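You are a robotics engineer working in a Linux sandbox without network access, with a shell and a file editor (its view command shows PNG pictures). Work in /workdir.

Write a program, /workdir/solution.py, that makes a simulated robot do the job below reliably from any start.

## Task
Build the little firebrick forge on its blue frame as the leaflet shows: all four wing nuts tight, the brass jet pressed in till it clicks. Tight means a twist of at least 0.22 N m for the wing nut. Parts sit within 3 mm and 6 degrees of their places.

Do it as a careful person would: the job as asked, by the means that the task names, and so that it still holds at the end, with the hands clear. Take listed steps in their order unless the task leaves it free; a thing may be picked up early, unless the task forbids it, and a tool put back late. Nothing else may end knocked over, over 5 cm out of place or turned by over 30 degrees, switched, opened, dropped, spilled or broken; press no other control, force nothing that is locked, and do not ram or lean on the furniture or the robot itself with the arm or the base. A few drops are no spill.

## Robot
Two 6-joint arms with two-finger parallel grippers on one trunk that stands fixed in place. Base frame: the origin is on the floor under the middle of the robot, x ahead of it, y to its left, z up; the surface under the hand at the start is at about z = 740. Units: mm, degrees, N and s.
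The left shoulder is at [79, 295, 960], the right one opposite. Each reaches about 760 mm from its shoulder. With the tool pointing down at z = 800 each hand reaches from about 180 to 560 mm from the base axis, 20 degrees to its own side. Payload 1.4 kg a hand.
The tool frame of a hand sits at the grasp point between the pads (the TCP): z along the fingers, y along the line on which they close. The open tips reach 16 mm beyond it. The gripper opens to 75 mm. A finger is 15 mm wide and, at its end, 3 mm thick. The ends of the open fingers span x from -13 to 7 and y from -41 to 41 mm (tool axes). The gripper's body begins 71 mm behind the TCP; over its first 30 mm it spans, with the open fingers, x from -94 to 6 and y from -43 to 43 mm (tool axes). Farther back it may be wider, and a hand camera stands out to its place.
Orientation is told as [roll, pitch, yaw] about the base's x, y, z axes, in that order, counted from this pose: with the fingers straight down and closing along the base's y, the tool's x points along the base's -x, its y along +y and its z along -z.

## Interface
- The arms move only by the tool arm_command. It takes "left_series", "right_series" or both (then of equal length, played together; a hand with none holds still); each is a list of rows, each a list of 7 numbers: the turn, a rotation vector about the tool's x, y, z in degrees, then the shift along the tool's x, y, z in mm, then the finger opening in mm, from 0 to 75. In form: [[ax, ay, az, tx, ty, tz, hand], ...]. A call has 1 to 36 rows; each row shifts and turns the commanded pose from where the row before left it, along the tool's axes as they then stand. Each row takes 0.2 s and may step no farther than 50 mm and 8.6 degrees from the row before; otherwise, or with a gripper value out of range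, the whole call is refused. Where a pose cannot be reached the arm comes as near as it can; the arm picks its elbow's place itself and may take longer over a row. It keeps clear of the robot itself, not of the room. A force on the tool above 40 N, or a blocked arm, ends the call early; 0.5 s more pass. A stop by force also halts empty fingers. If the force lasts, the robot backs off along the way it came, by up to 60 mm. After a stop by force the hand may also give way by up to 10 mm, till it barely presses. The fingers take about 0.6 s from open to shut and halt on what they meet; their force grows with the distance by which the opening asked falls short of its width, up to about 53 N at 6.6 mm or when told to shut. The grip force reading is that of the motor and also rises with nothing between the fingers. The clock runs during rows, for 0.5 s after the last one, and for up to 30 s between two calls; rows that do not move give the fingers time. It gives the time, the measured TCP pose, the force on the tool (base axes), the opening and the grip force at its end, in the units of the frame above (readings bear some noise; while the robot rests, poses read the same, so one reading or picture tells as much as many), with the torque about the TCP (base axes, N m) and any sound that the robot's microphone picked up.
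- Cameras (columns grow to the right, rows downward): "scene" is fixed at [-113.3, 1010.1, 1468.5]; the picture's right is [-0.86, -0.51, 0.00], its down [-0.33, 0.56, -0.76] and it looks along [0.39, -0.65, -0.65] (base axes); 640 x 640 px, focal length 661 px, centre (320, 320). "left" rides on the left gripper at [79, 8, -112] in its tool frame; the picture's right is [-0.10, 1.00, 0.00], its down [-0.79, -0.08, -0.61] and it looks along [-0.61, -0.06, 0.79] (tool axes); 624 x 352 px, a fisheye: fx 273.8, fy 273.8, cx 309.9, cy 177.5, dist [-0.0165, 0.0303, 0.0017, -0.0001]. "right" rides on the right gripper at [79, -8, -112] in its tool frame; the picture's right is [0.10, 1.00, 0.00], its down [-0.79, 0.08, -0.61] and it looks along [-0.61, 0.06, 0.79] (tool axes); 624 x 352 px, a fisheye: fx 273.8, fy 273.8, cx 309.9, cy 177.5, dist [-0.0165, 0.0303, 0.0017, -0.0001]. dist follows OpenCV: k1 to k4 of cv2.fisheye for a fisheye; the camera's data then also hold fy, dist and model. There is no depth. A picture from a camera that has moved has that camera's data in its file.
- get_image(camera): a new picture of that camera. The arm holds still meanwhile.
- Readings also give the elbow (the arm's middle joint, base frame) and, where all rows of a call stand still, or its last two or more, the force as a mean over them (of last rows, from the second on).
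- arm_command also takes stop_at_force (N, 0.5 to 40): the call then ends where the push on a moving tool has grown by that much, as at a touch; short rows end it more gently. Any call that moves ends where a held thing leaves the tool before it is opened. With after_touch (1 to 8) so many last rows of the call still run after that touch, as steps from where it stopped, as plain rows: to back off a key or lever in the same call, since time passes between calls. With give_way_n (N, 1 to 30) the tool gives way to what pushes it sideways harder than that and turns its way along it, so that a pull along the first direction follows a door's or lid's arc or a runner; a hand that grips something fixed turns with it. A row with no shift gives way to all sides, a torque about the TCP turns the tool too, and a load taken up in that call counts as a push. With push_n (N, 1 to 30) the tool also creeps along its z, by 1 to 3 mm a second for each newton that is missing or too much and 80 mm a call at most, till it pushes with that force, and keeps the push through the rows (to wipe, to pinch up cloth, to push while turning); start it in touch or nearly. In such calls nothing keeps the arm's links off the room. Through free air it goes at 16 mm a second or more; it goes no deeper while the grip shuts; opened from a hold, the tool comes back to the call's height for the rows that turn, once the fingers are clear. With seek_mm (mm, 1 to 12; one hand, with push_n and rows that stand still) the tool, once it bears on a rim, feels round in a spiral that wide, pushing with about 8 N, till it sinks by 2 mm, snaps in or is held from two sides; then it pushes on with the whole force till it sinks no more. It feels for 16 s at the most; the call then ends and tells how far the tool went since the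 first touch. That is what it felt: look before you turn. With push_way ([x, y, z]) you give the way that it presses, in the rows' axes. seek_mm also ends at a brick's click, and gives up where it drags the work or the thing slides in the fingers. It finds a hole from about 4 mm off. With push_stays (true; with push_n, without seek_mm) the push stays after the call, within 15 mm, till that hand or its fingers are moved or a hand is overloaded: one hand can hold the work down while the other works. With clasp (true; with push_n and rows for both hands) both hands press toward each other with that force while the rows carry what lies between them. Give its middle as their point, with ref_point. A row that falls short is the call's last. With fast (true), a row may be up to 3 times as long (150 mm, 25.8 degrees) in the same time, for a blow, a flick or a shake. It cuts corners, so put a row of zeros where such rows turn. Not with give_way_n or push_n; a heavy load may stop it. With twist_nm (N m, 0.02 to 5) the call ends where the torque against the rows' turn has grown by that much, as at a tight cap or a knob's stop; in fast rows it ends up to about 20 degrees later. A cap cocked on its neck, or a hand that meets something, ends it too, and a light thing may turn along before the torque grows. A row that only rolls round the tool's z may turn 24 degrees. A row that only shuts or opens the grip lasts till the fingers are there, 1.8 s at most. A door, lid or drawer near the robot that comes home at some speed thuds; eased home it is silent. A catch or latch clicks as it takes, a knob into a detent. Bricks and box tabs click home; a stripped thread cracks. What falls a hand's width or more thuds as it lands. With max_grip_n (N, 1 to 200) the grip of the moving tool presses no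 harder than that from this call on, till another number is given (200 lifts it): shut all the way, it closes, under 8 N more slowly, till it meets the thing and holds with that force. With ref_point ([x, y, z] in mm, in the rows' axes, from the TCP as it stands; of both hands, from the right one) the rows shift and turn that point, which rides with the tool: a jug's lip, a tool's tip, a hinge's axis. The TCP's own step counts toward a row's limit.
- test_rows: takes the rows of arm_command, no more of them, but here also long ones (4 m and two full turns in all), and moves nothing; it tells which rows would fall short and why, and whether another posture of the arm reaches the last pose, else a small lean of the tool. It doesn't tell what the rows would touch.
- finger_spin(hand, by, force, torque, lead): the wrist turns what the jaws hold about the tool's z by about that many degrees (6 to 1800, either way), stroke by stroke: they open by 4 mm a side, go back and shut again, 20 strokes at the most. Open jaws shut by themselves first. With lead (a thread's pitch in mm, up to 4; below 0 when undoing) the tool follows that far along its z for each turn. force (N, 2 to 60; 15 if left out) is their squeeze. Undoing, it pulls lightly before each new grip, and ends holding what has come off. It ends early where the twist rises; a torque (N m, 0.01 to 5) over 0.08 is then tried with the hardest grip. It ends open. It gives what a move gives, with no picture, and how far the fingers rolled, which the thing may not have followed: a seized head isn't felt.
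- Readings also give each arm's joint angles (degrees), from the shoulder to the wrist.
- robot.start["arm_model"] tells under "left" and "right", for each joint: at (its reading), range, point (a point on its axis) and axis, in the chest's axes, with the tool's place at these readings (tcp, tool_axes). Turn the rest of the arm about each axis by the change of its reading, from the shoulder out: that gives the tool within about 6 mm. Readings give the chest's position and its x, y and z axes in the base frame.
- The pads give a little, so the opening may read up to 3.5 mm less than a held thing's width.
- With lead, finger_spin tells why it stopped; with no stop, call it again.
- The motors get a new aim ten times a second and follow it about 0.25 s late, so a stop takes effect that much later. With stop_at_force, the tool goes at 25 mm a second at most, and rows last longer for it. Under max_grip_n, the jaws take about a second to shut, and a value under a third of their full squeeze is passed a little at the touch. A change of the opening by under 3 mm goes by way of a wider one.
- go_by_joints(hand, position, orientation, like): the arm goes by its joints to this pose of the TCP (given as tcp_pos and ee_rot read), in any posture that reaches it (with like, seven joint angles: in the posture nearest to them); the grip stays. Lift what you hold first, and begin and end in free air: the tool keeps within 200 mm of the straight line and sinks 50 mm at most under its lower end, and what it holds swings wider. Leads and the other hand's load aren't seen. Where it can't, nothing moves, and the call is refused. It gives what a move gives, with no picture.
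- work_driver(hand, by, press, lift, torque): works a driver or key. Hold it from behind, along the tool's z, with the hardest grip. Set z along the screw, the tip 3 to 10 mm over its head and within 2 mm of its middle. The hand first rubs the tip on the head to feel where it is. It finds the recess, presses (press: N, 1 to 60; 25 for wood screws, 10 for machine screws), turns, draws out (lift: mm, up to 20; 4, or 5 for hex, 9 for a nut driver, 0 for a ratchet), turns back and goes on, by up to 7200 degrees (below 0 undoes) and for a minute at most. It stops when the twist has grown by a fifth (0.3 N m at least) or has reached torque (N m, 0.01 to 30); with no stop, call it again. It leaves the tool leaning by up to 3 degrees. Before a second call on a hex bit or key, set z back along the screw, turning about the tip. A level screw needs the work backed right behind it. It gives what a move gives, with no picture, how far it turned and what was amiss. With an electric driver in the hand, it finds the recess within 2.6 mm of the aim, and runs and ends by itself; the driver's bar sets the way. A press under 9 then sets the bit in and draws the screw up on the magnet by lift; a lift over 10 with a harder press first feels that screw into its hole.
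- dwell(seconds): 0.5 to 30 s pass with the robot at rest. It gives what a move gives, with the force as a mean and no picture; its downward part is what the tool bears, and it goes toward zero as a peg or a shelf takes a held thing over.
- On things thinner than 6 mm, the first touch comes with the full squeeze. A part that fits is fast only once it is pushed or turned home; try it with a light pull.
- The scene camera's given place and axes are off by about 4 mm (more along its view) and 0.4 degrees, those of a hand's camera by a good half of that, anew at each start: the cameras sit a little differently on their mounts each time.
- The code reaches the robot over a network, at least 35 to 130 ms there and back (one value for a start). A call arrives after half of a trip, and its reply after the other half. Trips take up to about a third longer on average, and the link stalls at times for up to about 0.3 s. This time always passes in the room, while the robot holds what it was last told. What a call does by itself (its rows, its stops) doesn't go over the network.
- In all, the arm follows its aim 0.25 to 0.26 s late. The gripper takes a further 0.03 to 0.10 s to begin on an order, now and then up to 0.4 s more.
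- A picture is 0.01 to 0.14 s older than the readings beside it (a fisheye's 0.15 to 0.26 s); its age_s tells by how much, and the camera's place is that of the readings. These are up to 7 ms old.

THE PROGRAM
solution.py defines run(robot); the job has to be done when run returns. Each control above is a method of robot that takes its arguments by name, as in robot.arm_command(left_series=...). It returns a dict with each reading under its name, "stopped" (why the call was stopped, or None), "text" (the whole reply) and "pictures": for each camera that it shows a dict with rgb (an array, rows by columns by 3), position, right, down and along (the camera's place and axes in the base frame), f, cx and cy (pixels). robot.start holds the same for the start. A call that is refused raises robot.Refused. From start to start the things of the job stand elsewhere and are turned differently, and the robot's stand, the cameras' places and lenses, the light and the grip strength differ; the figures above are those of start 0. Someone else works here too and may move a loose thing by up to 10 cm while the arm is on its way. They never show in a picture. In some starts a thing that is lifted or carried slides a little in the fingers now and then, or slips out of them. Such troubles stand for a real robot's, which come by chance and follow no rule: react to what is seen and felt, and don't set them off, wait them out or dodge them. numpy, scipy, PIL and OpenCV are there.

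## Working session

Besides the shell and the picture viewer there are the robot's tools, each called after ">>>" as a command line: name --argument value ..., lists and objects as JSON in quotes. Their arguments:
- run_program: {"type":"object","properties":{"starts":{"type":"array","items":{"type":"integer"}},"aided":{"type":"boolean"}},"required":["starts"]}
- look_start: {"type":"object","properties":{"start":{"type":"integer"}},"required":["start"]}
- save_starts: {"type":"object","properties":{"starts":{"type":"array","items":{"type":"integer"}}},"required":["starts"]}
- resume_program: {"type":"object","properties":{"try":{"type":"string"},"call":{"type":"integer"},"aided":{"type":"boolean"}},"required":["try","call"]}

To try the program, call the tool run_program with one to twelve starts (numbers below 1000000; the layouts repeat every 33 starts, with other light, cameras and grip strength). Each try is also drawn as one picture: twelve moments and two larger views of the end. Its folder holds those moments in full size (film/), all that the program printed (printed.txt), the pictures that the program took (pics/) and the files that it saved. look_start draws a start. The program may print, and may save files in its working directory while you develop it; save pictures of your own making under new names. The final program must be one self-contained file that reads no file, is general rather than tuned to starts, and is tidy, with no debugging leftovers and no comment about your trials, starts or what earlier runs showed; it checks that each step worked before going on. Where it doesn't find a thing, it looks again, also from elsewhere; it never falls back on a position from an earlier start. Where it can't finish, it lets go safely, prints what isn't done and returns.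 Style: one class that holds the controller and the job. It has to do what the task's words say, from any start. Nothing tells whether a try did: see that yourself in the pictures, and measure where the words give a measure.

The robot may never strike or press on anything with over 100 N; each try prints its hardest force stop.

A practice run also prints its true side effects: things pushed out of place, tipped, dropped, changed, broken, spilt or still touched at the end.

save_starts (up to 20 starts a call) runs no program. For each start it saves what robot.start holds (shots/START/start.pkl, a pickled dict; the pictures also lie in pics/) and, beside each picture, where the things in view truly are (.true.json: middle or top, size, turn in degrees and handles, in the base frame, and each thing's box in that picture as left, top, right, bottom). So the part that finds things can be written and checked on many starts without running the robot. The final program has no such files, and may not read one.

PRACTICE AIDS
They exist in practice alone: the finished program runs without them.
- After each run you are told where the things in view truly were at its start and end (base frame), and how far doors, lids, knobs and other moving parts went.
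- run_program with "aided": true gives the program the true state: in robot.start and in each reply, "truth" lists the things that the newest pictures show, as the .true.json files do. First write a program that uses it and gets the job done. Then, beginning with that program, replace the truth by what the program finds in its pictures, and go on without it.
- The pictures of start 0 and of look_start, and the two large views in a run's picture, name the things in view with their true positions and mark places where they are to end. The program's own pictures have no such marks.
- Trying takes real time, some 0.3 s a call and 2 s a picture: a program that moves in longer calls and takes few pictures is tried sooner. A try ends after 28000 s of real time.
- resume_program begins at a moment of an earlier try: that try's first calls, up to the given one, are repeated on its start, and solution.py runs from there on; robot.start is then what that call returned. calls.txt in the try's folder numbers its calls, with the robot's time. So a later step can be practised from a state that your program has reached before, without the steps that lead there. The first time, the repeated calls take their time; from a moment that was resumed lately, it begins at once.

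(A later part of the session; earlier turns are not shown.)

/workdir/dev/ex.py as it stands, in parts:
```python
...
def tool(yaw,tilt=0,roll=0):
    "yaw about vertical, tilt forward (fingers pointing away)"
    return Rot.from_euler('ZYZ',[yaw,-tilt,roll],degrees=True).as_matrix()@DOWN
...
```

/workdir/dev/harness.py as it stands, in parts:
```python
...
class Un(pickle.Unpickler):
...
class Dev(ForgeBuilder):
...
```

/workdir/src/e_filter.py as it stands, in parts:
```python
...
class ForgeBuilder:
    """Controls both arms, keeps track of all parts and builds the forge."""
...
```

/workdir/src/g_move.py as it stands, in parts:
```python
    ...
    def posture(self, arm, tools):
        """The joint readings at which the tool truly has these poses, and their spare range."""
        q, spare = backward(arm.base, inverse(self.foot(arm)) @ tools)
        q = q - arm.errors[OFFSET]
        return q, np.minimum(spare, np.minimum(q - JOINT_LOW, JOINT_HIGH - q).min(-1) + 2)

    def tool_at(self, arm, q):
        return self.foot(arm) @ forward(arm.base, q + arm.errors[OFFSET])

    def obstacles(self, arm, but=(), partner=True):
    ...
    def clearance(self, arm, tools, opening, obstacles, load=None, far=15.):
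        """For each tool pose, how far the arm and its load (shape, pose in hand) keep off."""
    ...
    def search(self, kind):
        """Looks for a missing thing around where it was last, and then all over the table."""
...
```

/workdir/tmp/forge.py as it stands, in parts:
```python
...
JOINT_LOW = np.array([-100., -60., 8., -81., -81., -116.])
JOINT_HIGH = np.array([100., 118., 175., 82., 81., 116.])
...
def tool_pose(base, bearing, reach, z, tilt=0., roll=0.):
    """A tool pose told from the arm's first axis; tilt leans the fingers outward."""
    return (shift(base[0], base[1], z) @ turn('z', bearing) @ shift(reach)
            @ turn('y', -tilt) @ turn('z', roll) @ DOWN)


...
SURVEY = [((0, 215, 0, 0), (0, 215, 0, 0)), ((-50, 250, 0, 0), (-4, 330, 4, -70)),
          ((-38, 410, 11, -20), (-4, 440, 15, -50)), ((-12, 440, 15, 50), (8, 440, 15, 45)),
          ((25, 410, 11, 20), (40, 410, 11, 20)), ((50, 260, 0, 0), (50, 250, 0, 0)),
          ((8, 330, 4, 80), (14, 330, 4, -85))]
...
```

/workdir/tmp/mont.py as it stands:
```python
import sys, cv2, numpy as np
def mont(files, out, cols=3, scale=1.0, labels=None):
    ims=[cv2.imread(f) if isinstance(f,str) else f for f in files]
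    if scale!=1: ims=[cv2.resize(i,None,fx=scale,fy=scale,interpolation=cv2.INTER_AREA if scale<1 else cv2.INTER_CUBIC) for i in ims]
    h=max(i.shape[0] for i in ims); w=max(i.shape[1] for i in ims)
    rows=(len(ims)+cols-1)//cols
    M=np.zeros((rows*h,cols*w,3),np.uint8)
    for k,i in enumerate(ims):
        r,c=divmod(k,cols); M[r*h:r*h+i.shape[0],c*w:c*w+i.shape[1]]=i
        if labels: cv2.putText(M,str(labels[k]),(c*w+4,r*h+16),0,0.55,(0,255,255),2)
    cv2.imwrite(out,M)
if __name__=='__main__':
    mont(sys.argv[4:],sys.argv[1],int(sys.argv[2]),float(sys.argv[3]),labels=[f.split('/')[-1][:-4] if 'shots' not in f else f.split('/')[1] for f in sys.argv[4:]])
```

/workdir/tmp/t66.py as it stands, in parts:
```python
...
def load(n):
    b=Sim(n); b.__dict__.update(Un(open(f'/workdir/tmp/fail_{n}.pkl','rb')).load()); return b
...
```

```bash
cd /workdir && cat src/g_move.py
```

```text
    # ------------------------------------------------------------ planning ways

    def posture(self, arm, tools):
        """The joint readings at which the tool truly has these poses, and their spare range."""
        q, spare = backward(arm.base, inverse(self.foot(arm)) @ tools)
        q = q - arm.errors[OFFSET]
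        return q, np.minimum(spare, np.minimum(q - JOINT_LOW, JOINT_HIGH - q).min(-1) + 2)

    def tool_at(self, arm, q):
        return self.foot(arm) @ forward(arm.base, q + arm.errors[OFFSET])

    def obstacles(self, arm, but=(), partner=True):
        table = self.table
        room = [(TRUNK, np.eye(4)), (SLAB, shift(z=TABLE_Z)),
                (SLAB, shift(y=table.right + 8) @ turn('x', -90)),
                (SLAB, shift(table.back) @ turn('y', -90))]
        return (room + partner * self.arm_bodies(self.other(arm))
                + [(SHAPES[t.kind], self.where(t)) for t in self.things
                   if t is not arm.held and t not in but])

    def clearance(self, arm, tools, opening, obstacles, load=None, far=15.):
        """For each tool pose, how far the arm and its load (shape, pose in hand) keep off."""
        links = link_poses(arm.base, backward(arm.base, tools)[0])[1:4]
        palm, *fingers = self.hand_bodies(tools, opening)
        bodies = ([(*finger, 0) for finger in fingers] + [(*palm, 3), (CAMERA_ARM, tools, 2)]
                  + [(*link, 5) for link in zip(ARM_LINKS[1:], links[1:])])
        if load:
            bodies.append((load[0], tools @ load[1], 0))
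        least = np.full(len(tools), far)
        for form, poses, extra in bodies:
            middles = apply(poses, form.centre[None])[:, 0]
            for other, pose in obstacles:
                near = (least > -8) & (norm(middles - apply(pose, other.centre))
                                       < form.radius + other.radius + far)
                if near.any():
                    margin = extra - 15 * bool(load and form is load[0] and other is TRUNK)
                    least[near] = np.minimum(
                        least[near], gaps(form, poses[near], other, pose, far + extra) - margin)
        return least

    def route(self, arm, goal, partner=True):
        """Postures that lead to the goal pose, clear of all and wide of the burner; or None."""
        obstacles = self.obstacles(arm, partner=partner)
        burner = [(SHAPES[t.kind], self.where(t)) for t in self.built if t.kind in RESTS_ON]
        load = arm.held and (SHAPES[arm.held.kind], arm.held.pose)
        opening = arm.opening if load else arm.grip

        def room(q):
            tools = self.tool_at(arm, q)
            return np.minimum(self.clearance(arm, tools, opening, obstacles, load, 20.),
                              self.clearance(arm, tools, opening, burner, load, 40.) / 2)

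        ends = np.array([arm.tool, goal])
        nodes = self.posture(arm, ends)[0]
        tight = room(nodes)
        stops = [tool_pose(arm.base, q[0], reach, z, tilt, q[5]) for q in nodes for reach, z, tilt
                 in ((420, 930, 10), (270, 990, 0), (430, 1040, 25), (330, 1110, 30))]
        for (end, q), up in itertools.product(zip(ends, nodes), (30, 65, 105, 145, 190)):
            pivot = shift(*end[:3, 3]) @ turn('z', q[0])
            raised = shift(z=up) @ pivot @ turn('y', np.arange(0, -50, -7)) @ inverse(pivot) @ end
            stops.append(raised[(self.posture(arm, raised)[1] > 1).argmax()])
        q, spare = self.posture(arm, np.array(stops))
        nodes = np.vstack([nodes, q[(spare > 0) & (room(q) > min(tight.min() - 2, 4))]])
        lengths = np.abs((nodes[:, None] - nodes) * (1.3, 1.5, 1.2, .5, 1, 1)).max(2) + 12
        costs, checked = lengths.copy(), set()
        while True:
            way = cheapest_way(costs)
            if way is None:
                return None
            legs = set(zip(way, way[1:])) - checked
            if not legs:
                return nodes[way]
            i, j = max(legs, key=lambda leg: (leg[1] == 1, leg[0] == 0))
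            q = np.linspace(nodes[i], nodes[j], 3 * int(lengths[i, j] / 3))
            q = np.vstack([q[:1], q[np.repeat(room(q[1::3]) < 20, 3)]])
            free, off = room(q), np.abs(q[:, None] - nodes[:2]).max(2)
            liked, needed = (np.minimum((tight - 2 + off * slope).min(1), most)
                             for slope, most in ((.5, 16), (.05, 4)))
            graze = max(0, *(needed - free))
            costs[i, j] += (np.inf if graze > 1.5 + self.whim
                            else max(0, *(liked - free)) ** 2 + 200 * graze)
            checked.add((i, j))

    # ------------------------------------------------------------ moving

    def order(self, arm, q):
        """The joint angles to command for a posture, allowing for the weight that bends the arm."""
        load = self.load_torques(arm, q)
        return (q - load / STIFFNESS
                - arm.errors[GIVE] * (own_weight_torques(arm.base, q) + load))

    def play(self, orders, **options):
        """Sends rows of joint angles for one arm or both. Tells whether they ran to their end."""
        present = {arm: backward(arm.base, arm.aim)[0] for arm in orders}
        lead = max(len(line(arm.aim, forward(arm.base, orders[arm][0]), 25.)) for arm in orders)
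        orders = {arm: [*np.linspace(present[arm], rows[0], lead + 1)[1:-1], *rows]
                  for arm, rows in orders.items()}
        count = max(len(rows) for rows in orders.values())
        for part in np.array_split(np.arange(count), -(-count // 36)):
            series = {}
            for arm, rows in orders.items():
                poses = [arm.aim, *forward(arm.base, np.take(rows, part, 0, mode='clip'))]
                steps = [step_between(A, B) for A, B in zip(poses, poses[1:])]
                series[arm.hand + '_series'] = [
                    np.r_[step[3:] / DEG, step[:3], arm.grip].round(5).tolist() for step in steps]
                arm.aim = poses[-1]
            reply = self.robot.arm_command(**series, **options)
            self.take_readings(reply)
            self.listen(reply)
            if reply['stopped']:
                self.trace('stop', reply['stopped'])
                for arm in orders:
                    arm.aim = forward(arm.base, arm.q)
                    self.anchor(arm)
                    self.check_grip(arm)
                return False
        return True

    def listen(self, reply):
        """Notes the snap of the jet going home, and the pop of its coming out again."""
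        sound = str(reply.get('heard'))
        if sound.rfind('snap') != sound.rfind('pop'):
            self.clicked = sound.rfind('snap') > sound.rfind('pop')

    def rows(self, arm, path, pace, least=2, start=None):
        """Rows that lead from the present command, or from start, through these postures."""
        orders = np.array([self.order(arm, q) for q in path])
        if start is None:
            start = backward(arm.base, arm.aim)[0]
        return eased(orders + np.linspace(start - orders[0], 0, len(path)), pace, least)

    def rows_along(self, arm, way, pace):
        rows = [None]
        for a, b in zip(way, way[1:]):
            rows += list(self.rows(arm, np.linspace(a, b, 16), pace, start=rows[-1]))
        return rows[1:]

    def travel(self, goals):
        """Takes one arm or both through free air to their goal poses."""
        ways = {arm: self.route(arm, goal, len(goals) == 1) for arm, goal in goals.items()}
        if any(way is None for way in ways.values()):
            raise Setback('no free way')
        if not self.play({arm: self.rows_along(arm, way, 45) for arm, way in ways.items()}):
            raise Setback('the arm was stopped on its way')
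        for arm in goals:
            self.check_command(arm)
            if any(np.abs(self.strain(arm))[[0, 4]] > (1.3, 2.6)):
                raise Setback('the arm is held up on its way')

    def check_command(self, arm):
        """In free air, more strain than friction explains means that a row has fallen short."""
        if (np.abs(self.strain(arm)) > FRICTION + .8).any():
            self.trace('  excess', self.strain(arm))
            self.anchor(arm)
            self.trace('  then', self.strain(arm))

    def anchor(self, arm):
        """Makes sure that the robot's commanded pose is the one that is kept here."""
        R = arm.aim @ DOWN
        angles = np.arctan2(R[2, 1], R[2, 2]), -np.arcsin(R[2, 0]), np.arctan2(R[1, 0], R[0, 0])
        try:
            reply = self.robot.go_by_joints(
                hand=arm.hand, position=R[:3, 3].tolist(), orientation=np.degrees(angles).tolist(),
                like=self.reply[arm.hand + '_joint angles'])
        except self.robot.Refused as refusal:
            self.trace('  anchor refused', refusal)
            reply = self.robot.dwell(seconds=.5)
        self.take_readings(reply)

    def go_home(self, arm):
        home = tool_pose(arm.base, 12 + 24 * arm.side, 225, 990)
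        if norm((arm.tool - home)[:3, 3]) > 30:
            self.travel({arm: home})

    def reach(self, arm, goal):
        """Takes a hand to the goal, with the other one out of the way."""
        self.go_home(self.other(arm))
        self.travel({arm: goal})

    def straight_rows(self, arm, goal, pace=14., least=2, start=None):
        """Rows for a straight move, each joint led by as much as its friction holds it back."""
        start = arm.tool if start is None else start
        path, spare = self.posture(arm, np.array([start, *line(start, goal)]))
        if spare[-1] < min(spare[0] - .5, -2):
            raise Setback('the place is out of reach')
        orders = np.array([self.order(arm, q) for q in path])
        return eased(orders, pace, least) + .9 * np.clip(path[-1] - path[0], -FRICTION, FRICTION)

    def glide(self, arm, goal, pace=14.):
        return self.play({arm: self.straight_rows(arm, goal, pace)})

    def lift(self, arm, height, pace=14., way=EZ):
        """Raises a hand by that much, or as far as it can."""
        poses = shift(*np.outer(way, np.linspace(height, 0, 12))) @ arm.tool
        spare = self.posture(arm, poses)[1]
        self.glide(arm, poses[(spare >= min(spare[-1], 1)).argmax()], pace)

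    @staticmethod
    def thrust(arm, point, force):
        """What has to be added to the joints' command for a force at a point."""
        return joint_torques(arm.base, arm.q, point, force) / STIFFNESS

    def relax(self, arm):
        self.play({arm: [arm.q + arm.lag / 2, arm.q]})

    def settle(self, arm, goal, within, point=FINGERTIP, height=1.3, twist=1.5):
        """Corrects the command till a point of the tool is where it is at the goal pose.

        The last bit is left to the wrist, whose joints move in the smallest jerks.
        """
        for count in range(7):
            miss = apply(goal, point) - apply(arm.tool, point)
            spin = (arm.tool[:3, :3] @ step_between(arm.tool, goal)[3:])[2] / DEG
            loose = 1 + count / 6
            if max(norm(miss[:2]) / within, abs(miss[2]) / height, abs(spin) / twist) < loose:
                break
            if abs(miss[2]) > height * loose or norm(miss[:2]) > 3:
                change = .8 * np.diff(self.posture(arm, np.array([arm.tool, goal]))[0], axis=0)[0]
            else:
                level = shift(*apply(arm.tool, point))
                J = adjoint(inverse(level) @ arm.tool) @ jacobian(arm.base, arm.q)
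                J = J[[0, 1, 5], 3:] * [[1 / within], [1 / within], [1 / DEG / twist]]
                change = np.r_[0, 0, 0, 1.1 * np.linalg.solve(
                    J.T @ J + .2 * np.eye(3), J.T @ np.r_[miss[:2] / within, spin / twist])]
            strain = self.strain(arm)
            lead = .7 * np.clip(2 * change, -FRICTION, FRICTION)
            wanted = change + np.where((lead - strain) * change > .05, lead, strain)
            change = np.clip(wanted, -.6 - 1.5 * FRICTION, .6 + 1.5 * FRICTION) - strain
            if np.abs(change).max() < .02:
                break
            self.play({arm: [arm.q + arm.lag + change]})
        self.trace('  settle', count, miss, spin)
        return norm(apply(goal, point) - apply(arm.tool, point))

    def grip(self, arm, opening, **options):
        arm.grip = float(np.clip(opening, 0, 75))
        self.play({arm: [arm.q + arm.lag]}, **options)

    def look(self, arm):
        """Takes a picture with a hand's camera."""
        picture = self.robot.get_image(camera=arm.hand)['pictures'][arm.hand]
        self.views = self.views[-23:] + [self.make_view(arm, picture)]
        return self.views[-1]

    def observe(self, arm, moved=None, doubt=SHOVE):
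        """Looks, and tells whether a thing that may have moved by about the doubt was seen."""
        if moved:
            moved.doubt += doubt
        self.sight_all(self.look(arm))
        return bool(moved and moved.fit and moved.fit.good)

    def survey(self):
        """Looks over the table with both hands and finds everything on it."""
        self.things, self.views = [], []
        for pair in SURVEY:
            self.travel({arm: tool_pose(arm.base, bearing, reach, 990, tilt,
                                        roll + self.dice.uniform(-20, 20) * min(self.whim, 1))
                         for arm, (bearing, reach, tilt, roll) in zip(self.arms, pair)})
            for arm in self.arms:
                self.sight_fingers(self.look(arm))
        if not self.find_frame():
            raise Setback('the frame is not to be seen')
        self.find_table()
        self.find_leaflet()
        for kind in SHAPES:
            self.find(kind, self.views, self.whole_table())
            if kind == 'bar':
                for view in self.revisit(self.views):
                    self.sight_all(view)
        self.surveyed = True

    def look_at(self, spot, size, but=None):
        """Looks with a free hand, from somewhere near, at an area of that size around a spot."""
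        points, plans = spot + circle(size, 0)[:-1:8], []
        bodies = [(TRUNK, np.eye(4), 0.),
                  *((SHAPES[t.kind], self.where(t), -1.) for t in self.things if t is not but)]
        for arm in self.arms:
            bearing = np.degrees(np.arctan2(*(spot - arm.base)[1::-1]))
            choices = self.dice.uniform((bearing - 25, 220, spot[2] + 35, 0, -70),
                                        (bearing + 25, 620, 1020, 45, 70), (400, 5))
            tools = np.array([tool_pose(arm.base, *choice) for choice in choices])
            tools = tools[(self.posture(arm, tools)[1] > 4) & (arm.held is None)]
            tools = tools[self.clearance(arm, tools, 75, self.obstacles(arm, partner=False),
                                         far=30.) > 29]
            for tool in tools:
                back = inverse(tool @ CAMERA[arm.hand])
                local = apply(back, points)
                hand = [(*body, 2.) for body in self.hand_bodies(tool, 75)]
                shown = (in_picture(self.views[0].lens, project(self.views[0].lens, local))
                         & ~hidden(local, [(form, back @ T, grow) for form, T, grow in bodies + hand]))
                plans.append((shown.mean() / max(norm(local).mean(), 150 + 1.3 * size), arm, tool))
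        for _, arm, tool in sorted(plans, key=lambda plan: -plan[0])[:1]:
            arm.grip = 75
            self.reach(arm, tool)
            self.observe(arm)

    def look_over(self, thing, enough=.58):
        """Takes a close look at a thing, and tells whether it is there."""
        form = SHAPES[thing.kind]
        thing.doubt, thing.fit = thing.doubt + SHOVE, None
        self.look_at(apply(self.where(thing), form.centre), form.radius / 2, thing)
        return bool(thing.fit and thing.fit.good and thing.fit.met > enough)

    def search(self, kind):
        """Looks for a missing thing around where it was last, and then all over the table."""
        hints = np.array(self.hints.pop(kind, [(400, -200, 0)])[:3]) * (1, 1, 0) + TABLE_Z * EZ
        spots = self.whole_table()[30:-50:55, 45:-20:55].reshape(-1, 3)
        spots = [*np.repeat(hints, 2, 0), *hints[0] + circle(90, 0)[:-1:14],
                 *spots[np.argsort(norm(spots - hints[0]))]]
        for count, spot in enumerate(spots):
            if not self.missing(kind):
                return
            self.trace('SEARCH', kind, spot)
            self.look_at(spot + 10 * EZ, 60)
            if count:
                enough = max(.68 + .1 * (kind in BRICKS) - count / 30, .54)
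                thing = self.find_fallen(kind, self.views[-min(count + 1, 4):], spot, enough)
                if thing and not self.look_over(thing, max(enough - .03, .58)):
                    self.things.remove(thing)
        if self.missing(kind):
            self.hints[kind] = list(hints)
            raise Setback(f'a {kind} is not to be found')
```

```bash
cd /workdir && cat > tmp/r1.py <<'E'
import sys; sys.path.insert(0,'/workdir/dev')
from lib import *
import pickle
b=Dev.__new__(Dev); b.__dict__=Un(open('runs/052_start218/ck_0.pkl','rb')).load()
for a in b.arms:
    print(a.hand,a.q,a.tool[:3,3],a.base,b.posture(a,a.tool), a.grip)
    for o in b.obstacles(a,partner=True):
        print('  ',b.clearance(a,a.tool[None],75,[o],None,40.))
print(vars(b.table), JOINT_LOW, JOINT_HIGH, SURVEY)
E
cat dev/lib.py; python tmp/r1.py
```

```text
import pickle,sys,glob,os,time
os.environ['OPENBLAS_NUM_THREADS']='1'
sys.path.insert(0,'/workdir/tmp')
from mont import mont
_src=''.join(open(f).read() for f in sorted(glob.glob('/workdir/'+os.environ.get('SRC','src')+'/*.py')))
if not os.path.exists('/workdir/tmp/forge.py') or open('/workdir/tmp/forge.py').read()!=_src: open('/workdir/tmp/forge.py','w').write(_src)
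from forge import *
np.set_printoptions(precision=2,suppress=True,linewidth=220)
KIND={'forge frame':'frame','flat firebrick':'flat','bored firebrick':'bored','long firebrick':'long','short firebrick':'short','clamp bar':'bar','burner nozzle':'nozzle','burner pipe':'pipe','air bell':'bell','wing nut':'nut','burner rest':'rest'}
def truepose(t):
    k=KIND[t['name']]; return shift(*t['centre'][:2],t['foot_top_z'][0])@turn('z',t['yaw']+90*(k=='long'))
def overlay(b,view,scale=2,things=None,crop=None):
    im=cv2.resize(view.rgb[:,:,::-1],None,fx=scale,fy=scale,interpolation=cv2.INTER_CUBIC)
    back=inverse(view.camera)
    L=[(SHAPES[t.kind],back@b.where(t),b.blockers(view,t)) for t in (things or b.things)]+[(f,back@T,[]) for f,T,g in view.robot[1:3]]
    for form,M,o in L:
        try: e=visible_edges(view.lens,form,M,o)
        except Exception as ex: continue
        for p,c in zip(((e.pixels+.5)*scale-.5).round().astype(int),e.crowded): im[p[1]:p[1]+1+scale//5,p[0]:p[0]+1+scale//5]=(255,255,0) if c else (0,255,0)
    if crop is not None:
        u=project(view.lens,apply(back,np.array(crop[0],float))); r=int(crop[1]*scale)
        im=cv2.getRectSubPix(im,(2*r,2*r),tuple(float(x) for x in np.round(u*scale)+.5))
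    return im[::-1,::-1].copy()Traceback (most recent call last):
  File "/workdir/tmp/r1.py", line 4, in <module>
    b=Dev.__new__(Dev); b.__dict__=Un(open('runs/052_start218/ck_0.pkl','rb')).load()
      ^^^
NameError: name 'Dev' is not defined. Did you mean: 'DEG'?
```

View /workdir/runs/052_start218/film.png

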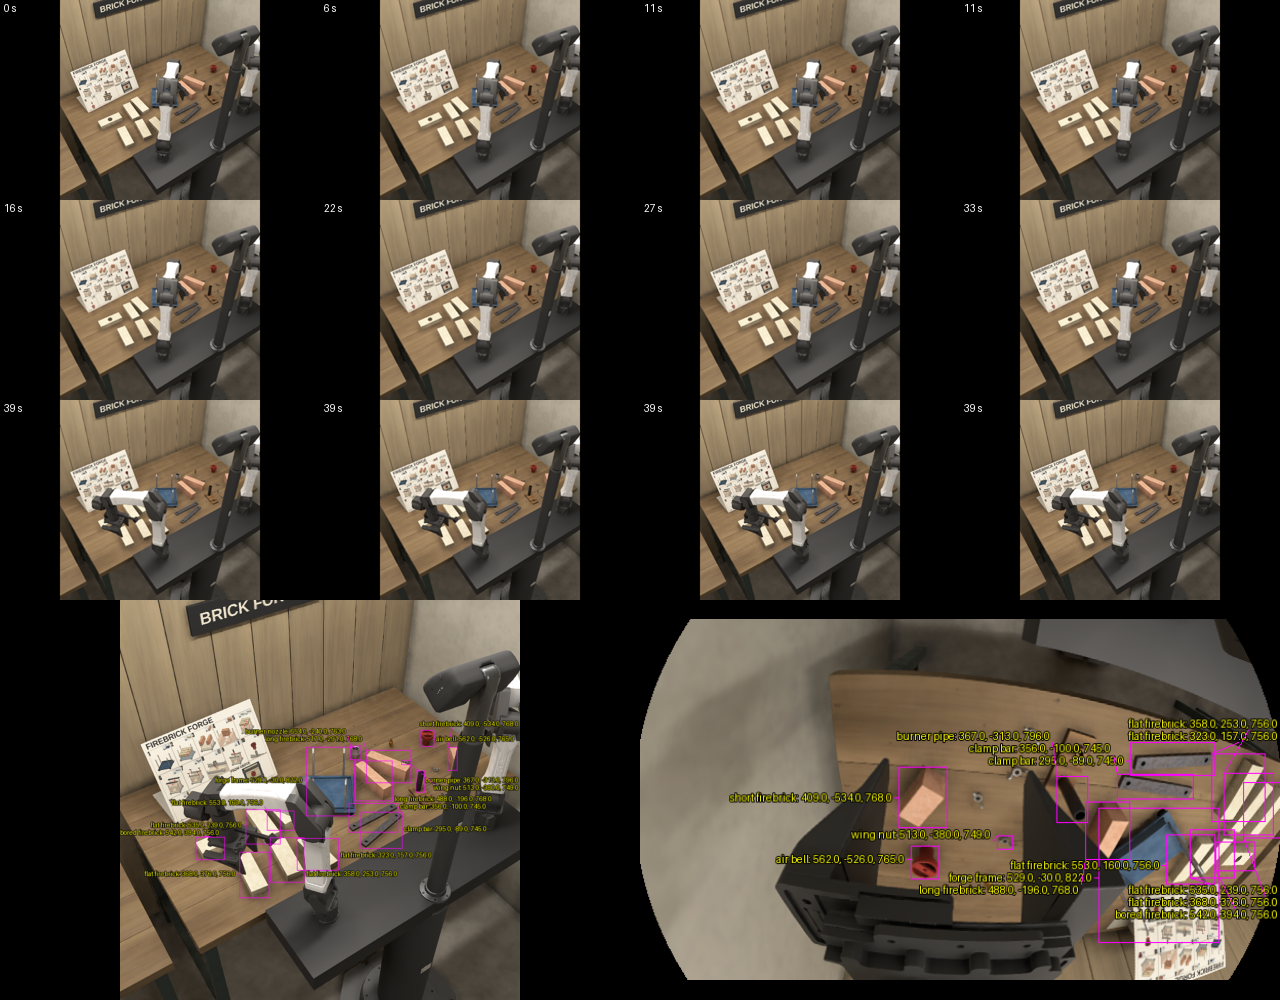

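```bash
cd /workdir && cat dev/sim.py | head -90; grep -n "table = \|self.table" src/*.py; grep -n "SURVEY" -A6 src/c_parts.py src/a_geom.py | head -30
```

```text
# kinematic dry run of the planning: sim.py 'range(33)' [seed]
import sys; sys.path.insert(0,'/workdir/dev')
from lib import *
import json,traceback,collections
def layout(s):
    L=[]
    for f in glob.glob(f'/workdir/shots/{s}/**/*.true.json',recursive=True):
        d=json.load(open(f)); d=d if isinstance(d,list) else d['things']
        for t in d:
            k=KIND.get(t['name'],'jet' if 'jet' in t['name'] else None)
            if k is None: continue
            T=truepose(t) if k!='jet' else shift(*t['centre'][:2],740)
            if not any(k==a and norm(T[:2,3]-B[:2,3])<5 for a,B in L): L.append((k,T))
    return L
FORMS = [PALM, CAMERA_ARM, *FINGERS.values(), *ARM_LINKS]
class Pk(pickle.Pickler):
    def persistent_id(s, o):
        if o is Record: return 'R'
        for k, f in enumerate(FORMS):
            if o is f: return k
class Un(pickle.Unpickler):
    def persistent_load(s, k): return Record if k == 'R' else FORMS[k]
class Sim(ForgeBuilder):
    def __init__(s,n,seed=0):
        st=pickle.load(open(f'/workdir/shots/{n}/start.pkl','rb')); ForgeBuilder.__init__(s,Record(start=st,Refused=KeyboardInterrupt))
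        s.log=[]; s.nrows=0
        f=sorted(glob.glob(f'/workdir/runs/04[345]_start{n+66}/ck_2*.pkl'))[-1]
        s.__dict__.update(Un(open(f,'rb')).load())
        s.kit=list(s.things); s.tightened=[]
        for t in s.things: t.freedom=np.ones(6)
        rng=np.random.default_rng(n+100*seed)
        if seed:
            for a in s.arms: a.errors=USUAL_ERRORS+ERROR_CAUSES@rng.normal(size=30); s.refresh(a)
    def trace(s,*w):
        s.log.append(' '.join('%.1f'%x if isinstance(x,float) else str(x) for x in w))
    def play(s,orders,**k):
        for a,rows in orders.items():
            if rows[-1] is a.q: rows=[a.q+a.lag]
            a.aim=forward(a.base,rows[-1]); q=np.array(rows[-1]); a.q=q+s.load_torques(a,q)/STIFFNESS; a.lag=q-a.q
            a.opening=max(a.grip,a.held.hold.width if a.held else 0); s.refresh(a)
        s.nrows+=max(len(r) for r in orders.values())+3
        return True
    def goto(s,a,T):
        q=s.order(a,s.posture(a,T)[0]); s.play({a:[q]})
    def settle(s,a,goal,*x,**k): s.goto(a,goal); return 0
    def anchor(s,a): pass
    def sight_nut(s,a,nut): nut.pose=shift(*nut.pose[:2,3],151)
    def turn_nut(s,*a): pass
    def click_in(s,a,p): pass
    def shove(s,a,row,half,axis,sign,goal): [setattr(r,'pose',s.built[r].pose.copy()) for r in row]; s.goto(a,goal)
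    def observe(s,*a,**k): return True
    def check_grip(s,a): a.opening=a.held.hold.width
    def square_up(s,t,o): ForgeBuilder.square_up(s,t,t.hold.width)
    def sink(s,a,target,h,f): s.straight_rows(a,s.tool_for(a,target,h[-1])); s.goto(a,s.tool_for(a,target,0))
    def relax(s,a): pass
    def lose(s,t):
        P=s.where(t); c=apply(P,SHAPES[t.kind].centre); H=[HOLDS[t.kind],*FALLEN.get(t.kind,())]
        Ps=P@HOLDS[t.kind].headings if SHAPES[t.kind].period else P@turn('z',np.arange(360))
        h,P=max(((h,Q) for h in H for Q in Ps),key=lambda x:x[0].stance[2,:3]@x[1][2,:3])
        t.pose=shift(*c[:2],740)@turn('z',heading(P@inverse(h.stance)))@h.stance
    def search(s,*a): pass
    def level(s,*a): pass
    def seat(s,a,p): s.goto(a,s.tool_for(a,s.target(p))); a.held.pose=inverse(a.tool)@s.aligned(a.held,s.target(p))
    def carry(s,*a):
        ForgeBuilder.carry(s,*a)
    def move_frame(s,site):
        p=s.play
        def play(o,**k):
            r=p(o,**k)
            for a in o: a.opening=max(a.opening,7)
            return r
        s.play=play
        try: ForgeBuilder.move_frame(s,site)
        finally: del s.play
if __name__=='__main__':
  for n in eval(sys.argv[1]):
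    t0=time.time(); b=Sim(n,int(sys.argv[2]) if len(sys.argv)>2 else 0); msg='ok'
    try:
        b.prepare_site(); b.views=[Record(lens=make_lens(b.robot.start['pictures']['left']))]
        for p in b.places:
            b.build(p)
            if p.kind=='long':
                w=list(b.built)[-1]
                for d in (3,-3):
                    w.pose=shift(0,d)@w.pose
                    if not b.push(w,1): msg+=' nowallpush%d'%d; w.pose=p.pose.copy()
        b.review()
        bored=b.support('nozzle')
        for d in (3,-3):
            bored.pose=shift(d)@bored.pose
src/e_filter.py:46:        self.table = Record(front=300., right=-450., back=850., left=550.)
src/e_filter.py:211:        bare = (self.table_margin(apply(camera, spots)) > 0) & ~hidden(spots, self.blockers(view))
src/e_filter.py:235:        x, y, table = points[..., 0], points[..., 1], self.table
src/f_find.py:132:        borne = (self.table_margin(points) >= 8) & (points[..., 2] < TABLE_Z + 5)
src/f_find.py:153:        return grid((self.table.front - 30, self.table.back),
src/f_find.py:154:                    (self.table.right, self.table.left + 30))
src/f_find.py:192:        self.table = Record(front=front, back=front + TABLE_DEPTH,
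src/f_find.py:200:        x, y, yaw = np.mgrid[480:self.table.back - 150:12, -100:650:12, -10:11:5].reshape(3, -1)
src/g_move.py:14:        table = self.table
src/h_plan.py:76:        x, y, yaw = np.mgrid[self.table.front + 30:640:25, -520:600:25,
src/h_plan.py:86:        cost[(self.table_margin(corners).min(1) < 15) | (corners[..., 0].min(1) < 195)] = np.inf
src/h_plan.py:87:        cost[y < self.table.right + 100] = np.inf
src/h_plan.py:116:        nearest = max(self.table.front + 100, farthest - 42,
src/i_handle.py:250:            free = (room.min() > min(room[0], 0) - 3 and self.table_margin(path[-1, :3, 3]) > 40
```

```bash
cd /workdir && cat > tmp/r1.py <<'E'
import sys; sys.path.insert(0,'/workdir/dev')
from lib import *
exec(open('/workdir/dev/harness.py').read())
import pickle,re
R=[]
for f in glob.glob('runs/0[345]*/ck_0.pkl'):
    try:
        d=Un(open(f,'rb')).load()
    except Exception as e: continue
    n=int(re.search(r'start(\d+)',f).group(1))
    R.append((n%33,n,[(a.tool[:3,3],a.q) for a in d['arms']]))
for f in glob.glob('shots/*/start.pkl'):
    s=pickle.load(open(f,'rb')); n=int(f.split('/')[1])
    R.append((n%33,n,[(np.array(s[h+'_tcp_pos']),np.array(s[h+'_joint angles'])[[0,1,3,4,5,6]]) for h in('left','right')]))
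for r in sorted(R,key=lambda r:r[:2]): print(r[0],r[1],r[2][0][0].round(),r[2][1][0].round(),r[2][0][1][0].round(),r[2][1][1][0].round())
E
python tmp/r1.py | awk '{a[$1]=a[$1] " | " $0} END {for(k=0;k<33;k++) print substr(a[k],1,260)}' | sed 's/\.//g; s/  */ /g'
```

```text
 | 0 0 [324 225 975] [265 -56 976] 140 440 | 0 165 [ 288 163 1028] [267 -46 977] -260 450 | 0 198 [320 229 978] [267 -56 977] -130 440
 | 1 1 [304 384 975] [ 284 -273 976] -160 60 | 1 166 [272 15 976] [ 319 -296 978] -480 10 | 1 232 [305 385 977] [ 301 -253 1001] 160 90
 | 2 2 [ 304 252 1004] [271 -25 977] 100 470 | 2 200 [ 318 271 1016] [ 297 -402 976] -50 -200
 | 3 3 [330 217 977] [ 317 -102 977] 150 330 | 3 102 [ 272 194 1023] [263 -72 979] -230 430 | 3 234 [ 288 166 1030] [319 -99 979] -260 340
 | 4 4 [298 150 977] [ 308 -126 977] 280 310 | 4 202 [ 260 77 1008] [ 340 -198 979] -420 170
 | 5 5 [ 314 241 1002] [269 -43 977] 120 450 | 5 170 [333 210 979] [271 -34 977] -160 460 | 5 203 [306 250 979] [ 293 -407 976] -100 -210
 | 6 6 [269 51 977] [ 297 -152 999] 450 280 | 6 105 [269 51 977] [ 343 -196 979] -450 180
 | 7 7 [328 216 999] [ 282 -435 974] 150 -270 | 7 139 [ 282 176 1000] [ 255 -91 1003] -250 410 | 7 205 [352 242 977] [ 280 -435 976] -100 -270 | 7 238 [333 209 978] [ 314 -109 978] -160 330
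 | 8 8 [ 250 107 1026] [ 307 -124 976] 390 310 | 8 173 [296 155 978] [ 267 -453 1022] -280 -310
 | 9 9 [322 94 976] [ 322 -229 976] 340 130 | 9 42 [271 38 977] [ 313 -239 979] -460 110 | 9 141 [319 98 977] [ 309 -244 978] -340 110
 | 10 10 [312 242 977] [ 296 -408 972] 110 -210 | 10 142 [ 291 268 1004] [ 295 -407 974] -70 -210
 | 11 11 [ 252 102 1025] [ 311 -116 977] 400 320 | 11 44 [300 142 979] [ 260 -466 976] -290 -340 | 11 110 [296 151 979] [ 260 -466 976] -280 -340 | 11 209 [ 254 95 1018] [ 259 -464 976] -400 -340
 | 12 12 [309 121 975] [ 292 -161 976] 310 260 | 12 45 [308 124 977] [ 300 -142 1016] -310 290 | 12 177 [310 122 977] [ 302 -138 1009] -310 290
 | 13 13 [300 142 977] [ 314 -113 977] 290 320 | 13 178 [335 209 979] [ 254 -102 1033] -160 400
 | 14 14 [297 154 976] [ 257 -92 1012] 280 410 | 14 113 [ 296 152 1007] [ 308 -124 978] -280 310 | 14 212 [ 291 163 1025] [266 -61 977] -270 440
 | 15 15 [300 145 976] [ 317 -100 976] 280 330 | 15 180 [323 227 978] [ 316 -105 978] -130 330
 | 16 16 [297 260 976] [ 299 -398 973] 80 -190 | 16 148 [280 278 979] [ 299 -398 975] -50 -190
 | 17 17 [307 134 977] [ 307 -128 977] 300 300 | 17 182 [ 253 469 1030] [ 268 -452 1008] 350 -310
 | 18 18 [278 438 973] [ 304 -135 1000] -280 300 | 18 51 [ 260 74 1013] [ 298 -147 1019] -420 280 | 18 183 [316 111 977] [ 297 -149 978] -320 280
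 | 19 19 [314 107 977] [ 254 -96 1020] 330 400 | 19 52 [292 158 978] [ 301 -139 1000] -270 290 | 19 151 [ 253 94 1005] [ 296 -151 979] -410 280
 | 20 20 [ 265 63 1012] [ 324 -225 977] 430 140 | 20 119 [317 100 979] [ 311 -241 979] -330 110 | 20 218 [269 47 978] [ 228 -497 975] -450 -430
 | 21 21 [ 297 151 1005] [ 310 -119 976] 280 320 | 21 186 [339 203 978] [ 309 -122 978] -170 310
 | 22 22 [ 292 160 1022] [ 307 -129 1008] 270 300 | 22 55 [ 307 125 1005] [ 263 -463 976] -310 -330 | 22 187 [316 107 978] [ 315 -107 979] -330 330
 | 23 23 [313 120 977] [ 335 -210 977] 310 160 | 23 188 [303 138 978] [ 293 -159 979] -290 270
 | 24 24 [ 278 442 1004] [ 245 -483 974] -280 -380 | 24 189 [309 122 998] [ 244 -482 976] -310 -380
 | 25 25 [254 472 974] [ 301 -142 1003] -360 290 | 25 223 [307 131 977] [ 310 -123 978] -300 310
 | 26 26 [ 312 242 1016] [ 299 -402 974] 110 -200 | 26 158 [313 239 978] [266 -58 977] -120 440 | 26 191 [320 229 979] [ 298 -402 976] -130 -200 | 26 224 [355 257 978] [ 298 -401 977] -70 -200
 | 27 27 [ 284 176 1028] [ 273 -447 974] 250 -290 | 27 225 [ 280 179 1019] [ 272 -446 976] -240 -290
 | 28 28 [271 40 976] [ 298 -300 975] 460 -00 | 28 127 [272 28 976] [ 328 -320 1013] -470 -40 | 28 160 [270 39 976] [ 273 -283 978] -460 30 | 28 226 [271 37 976] [ 322 -340 978] -460 -70
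 | 29 29 [318 105 976] [ 336 -208 976] 330 160 | 29 227 [317 99 977] [ 322 -227 1001] -340 130
 | 30 30 [311 243 977] [ 296 -410 976] 110 -210 | 30 162 [319 231 980] [ 296 -411 977] -130 -210 | 30 195 [294 264 979] [ 296 -410 977] -70 -210
 | 31 31 [283 277 975] [ 302 -392 974] 50 -180 | 31 163 [ 297 260 1036] [ 302 -392 977] -80 -180 | 31 196 [ 294 263 1031] [ 302 -392 977] -80 -180
 | 32 32 [308 125 976] [ 319 -100 976] 310 340 | 32 230 [ 296 152 1004] [ 306 -128 978] -280 310
```

```bash
cd /workdir && grep -n "^SURVEY" -A4 src/*.py; sed -n 25,75p src/e_filter.py; grep -n "def gaps" -A22 src/*.py | cut -d- -f3- ; grep -n "def arm_bodies" -B8 -A8 src/*.py | cut -d- -f3-; cat > tmp/r2.py <<'E'
import sys; sys.path.insert(0,'/workdir/dev')
from lib import *
exec(open('/workdir/dev/harness.py').read())
b=ForgeBuilder.__new__(ForgeBuilder); b.__dict__=Un(open('runs/052_start218/ck_0.pkl','rb')).load()
a=b.arms[1]; be,re_,ti,ro=SURVEY[0][1]
g=tool_pose(a.base,be,re_,990,ti,ro)
q=np.linspace(*b.posture(a,np.array([a.tool,g]))[0],20)
print(q[[0,-1]], b.clearance(a,b.tool_at(a,q),75,b.obstacles(a,partner=False),None,20.))
E
python tmp/r2.py
```

```text
src/e_filter.py:28:SURVEY = [((0, 215, 0, 0), (0, 215, 0, 0)), ((-50, 250, 0, 0), (-4, 330, 4, -70)),
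src/e_filter.py-29-          ((-38, 410, 11, -20), (-4, 440, 15, -50)), ((-12, 440, 15, 50), (8, 440, 15, 45)),
src/e_filter.py-30-          ((25, 410, 11, 20), (40, 410, 11, 20)), ((50, 260, 0, 0), (50, 250, 0, 0)),
src/e_filter.py-31-          ((8, 330, 4, 80), (14, 330, 4, -85))]
src/e_filter.py-32-
SLIP = np.diag(np.square([4, .3, 4, 2 * DEG, 8 * DEG, 2 * DEG]))

# Where the left and the right hand look from: bearing, reach, tilt and roll.
SURVEY = [((0, 215, 0, 0), (0, 215, 0, 0)), ((-50, 250, 0, 0), (-4, 330, 4, -70)),
          ((-38, 410, 11, -20), (-4, 440, 15, -50)), ((-12, 440, 15, 50), (8, 440, 15, 45)),
          ((25, 410, 11, 20), (40, 410, 11, 20)), ((50, 260, 0, 0), (50, 250, 0, 0)),
          ((8, 330, 4, 80), (14, 330, 4, -85))]


class Setback(Exception):
    """A step did not work out."""


class ForgeBuilder:
    """Controls both arms, keeps track of all parts and builds the forge."""

    def __init__(self, robot):
        self.robot = robot
        self.things, self.views, self.built, self.tightened, self.clicked = [], [], {}, [], False
        self.surveyed, self.places, self.reviewed, self.hints = False, [], False, {}
        self.dice, self.whim = np.random.default_rng(0), 0.
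        self.table = Record(front=300., right=-450., back=850., left=550.)
        kinds = [kind for kind in COUNTS for _ in range(COUNTS[kind])]
        self.kit = [Record(kind=kind, slots=60 + 6 * k + np.arange(6)) for k, kind in enumerate(kinds)]
        self.covariance = np.pad(np.kron(np.eye(2), ERROR_CAUSES @ ERROR_CAUSES.T), (0, 6 * len(kinds)))
        self.arms = []
        for k, hand in enumerate(HANDS):
            points = robot.start['arm_model'][hand]['point']
            base = np.round(robot.start['chest position']) + (*points[0][:2], points[1][2])
            self.arms.append(Record(
                kind='arm', hand=hand, side=1 - 2 * k, base=base, errors=USUAL_ERRORS.copy(),
                slots=np.arange(30) + 30 * k, held=None, q=None, wood=None, burden=0.))
        for arm in self.arms:
            arm.aim = self.read_pose(robot.start, arm)
            arm.grip = min(robot.start[arm.hand + '_opening'], 75)
        self.take_readings(robot.start)

    # ------------------------------------------------------------ the filter

    @staticmethod
    def read_pose(reply, arm):
        roll, pitch, yaw = reply[arm.hand + '_ee_rot']
        return (shift(*reply[arm.hand + '_tcp_pos'])
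                @ turn('z', yaw) @ turn('y', pitch) @ turn('x', roll) @ DOWN)

    def take_readings(self, reply):
        self.reply = reply
        for arm in self.arms:
            s = arm.side
            q = np.delete(reply[arm.hand + '_joint angles'], 2) * (-s, 1, 1, 1, s, s)
            q[4] -= 90 * s
src/b_shapes.py:156:def gaps(form, poses, other, pose, far):
    """Distance between a shape at each of the poses and another shape, told up to far."""
    between = inverse(pose) @ poses
    out = np.full(len(poses), far)
    near = np.flatnonzero(distance(other.solids, apply(between, form.centre[None]))[:, 0]
                          < form.radius + far)
    if len(near):
        out[near] = np.minimum(
            distance(other.solids, apply(between[near], form.hull)).min(1),
            distance(form.solids, apply(inverse(between[near]), other.hull)).min(1))
    return np.minimum(out, far)

    def other(self, arm):
        return self.arms[arm is self.arms[0]]

    @staticmethod
    def hand_bodies(tool, opening):
        return [(PALM, tool)] + [(FINGERS[s], tool @ shift(y=s * opening / 2)) for s in FINGERS]

src/e_filter.py:196:    def arm_bodies(self, arm):
        """The shapes that an arm is made of, each with its pose."""
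        return (self.hand_bodies(arm.tool, arm.opening) + [(CAMERA_ARM, arm.tool)]
                + list(zip(ARM_LINKS, link_poses(arm.base, arm.q)[1:4])))

    def make_view(self, arm, picture):
        """A picture together with the robot's state and the colours as against the table's."""
        camera = self.camera(arm)[0]
        view = Record(arm=arm, rgb=np.ascontiguousarray(picture['rgb']), lens=make_lens(picture),
[[-42.5   3.7 102.4  73.9  -0.6  42.4]
 [  0.1  -2.4 105.7  77.2  -0.1  -0.1]] [ -17.2 -108.8  -99.1  -89.2  -79.1  -69.   -58.6  -48.2  -37.7  -27.1  -16.5  -14.9   -1.1   12.7   20.    20.    20.    20.    20.    20. ]
```

```bash
cd /workdir && grep -n "PULL" runs/052_start*/log.txt; grep -n "held jet\|SETBACK\|heard" runs/052_start212/log.txt | tail -40 | cut -c1-200
```

```text
runs/052_start212/log.txt:1094:[1165 2062] PULL 1.87 0.68 0.79
runs/052_start212/log.txt:1102:[1171 2068] PULL 2.00 0.59 0.79
runs/052_start224/log.txt:1184:[1173 2069] PULL 2.07 0.91 0.82
runs/052_start232/log.txt:1056:[1119 2034] PULL 2.13 1.41 0.77
351:[309 452] SETBACK part 6, short the short brick has to be set again
571:[507 704] SETBACK part 12, nut the nut is not in the hand
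1076:[1149 2046] CHECKPOINT held jet 07:58:42 153
1080:[1152 2051] arm_command {'heard': 'snap'}
1106:[1173 2070] SETBACK part 19, jet the jet does not click
1115:[1182 2077] CHECKPOINT held jet 08:00:20 155
1224:[1254 2170] SETBACK part 19, jet the jet does not go into its place
1250:[1289 2212] CHECKPOINT held jet 08:05:35 167
1272:[1303 2235] SETBACK part 19, jet the jet does not go into its place
1281:[1312 2243] CHECKPOINT held jet 08:06:52 170
1288:[1317 2253] arm_command {'heard': 'pop'}
1295:[1321 2258] arm_command {'heard': 'thud'}
1344:[1352 2304] SETBACK part 19, jet the jet does not go into its place
1440:[1417 2394] CHECKPOINT held jet 08:09:57 185
1639:[1549 2573] SETBACK part 19, jet the jet does not go into its place
1646:[1557 2579] CHECKPOINT held jet 08:13:47 200
1656:[1566 2589] arm_command {'heard': 'thud'}
1657:[1568 2593] SETBACK part 19, jet the jet is not in the hand
1937:[1632 2716] CHECKPOINT held jet 08:16:08 237
2142:[1768 2899] SETBACK part 19, jet the jet does not go into its place
2149:[1776 2905] CHECKPOINT held jet 08:20:41 251
2159:[1787 2919] SETBACK part 19, jet the jet is not in the hand
```

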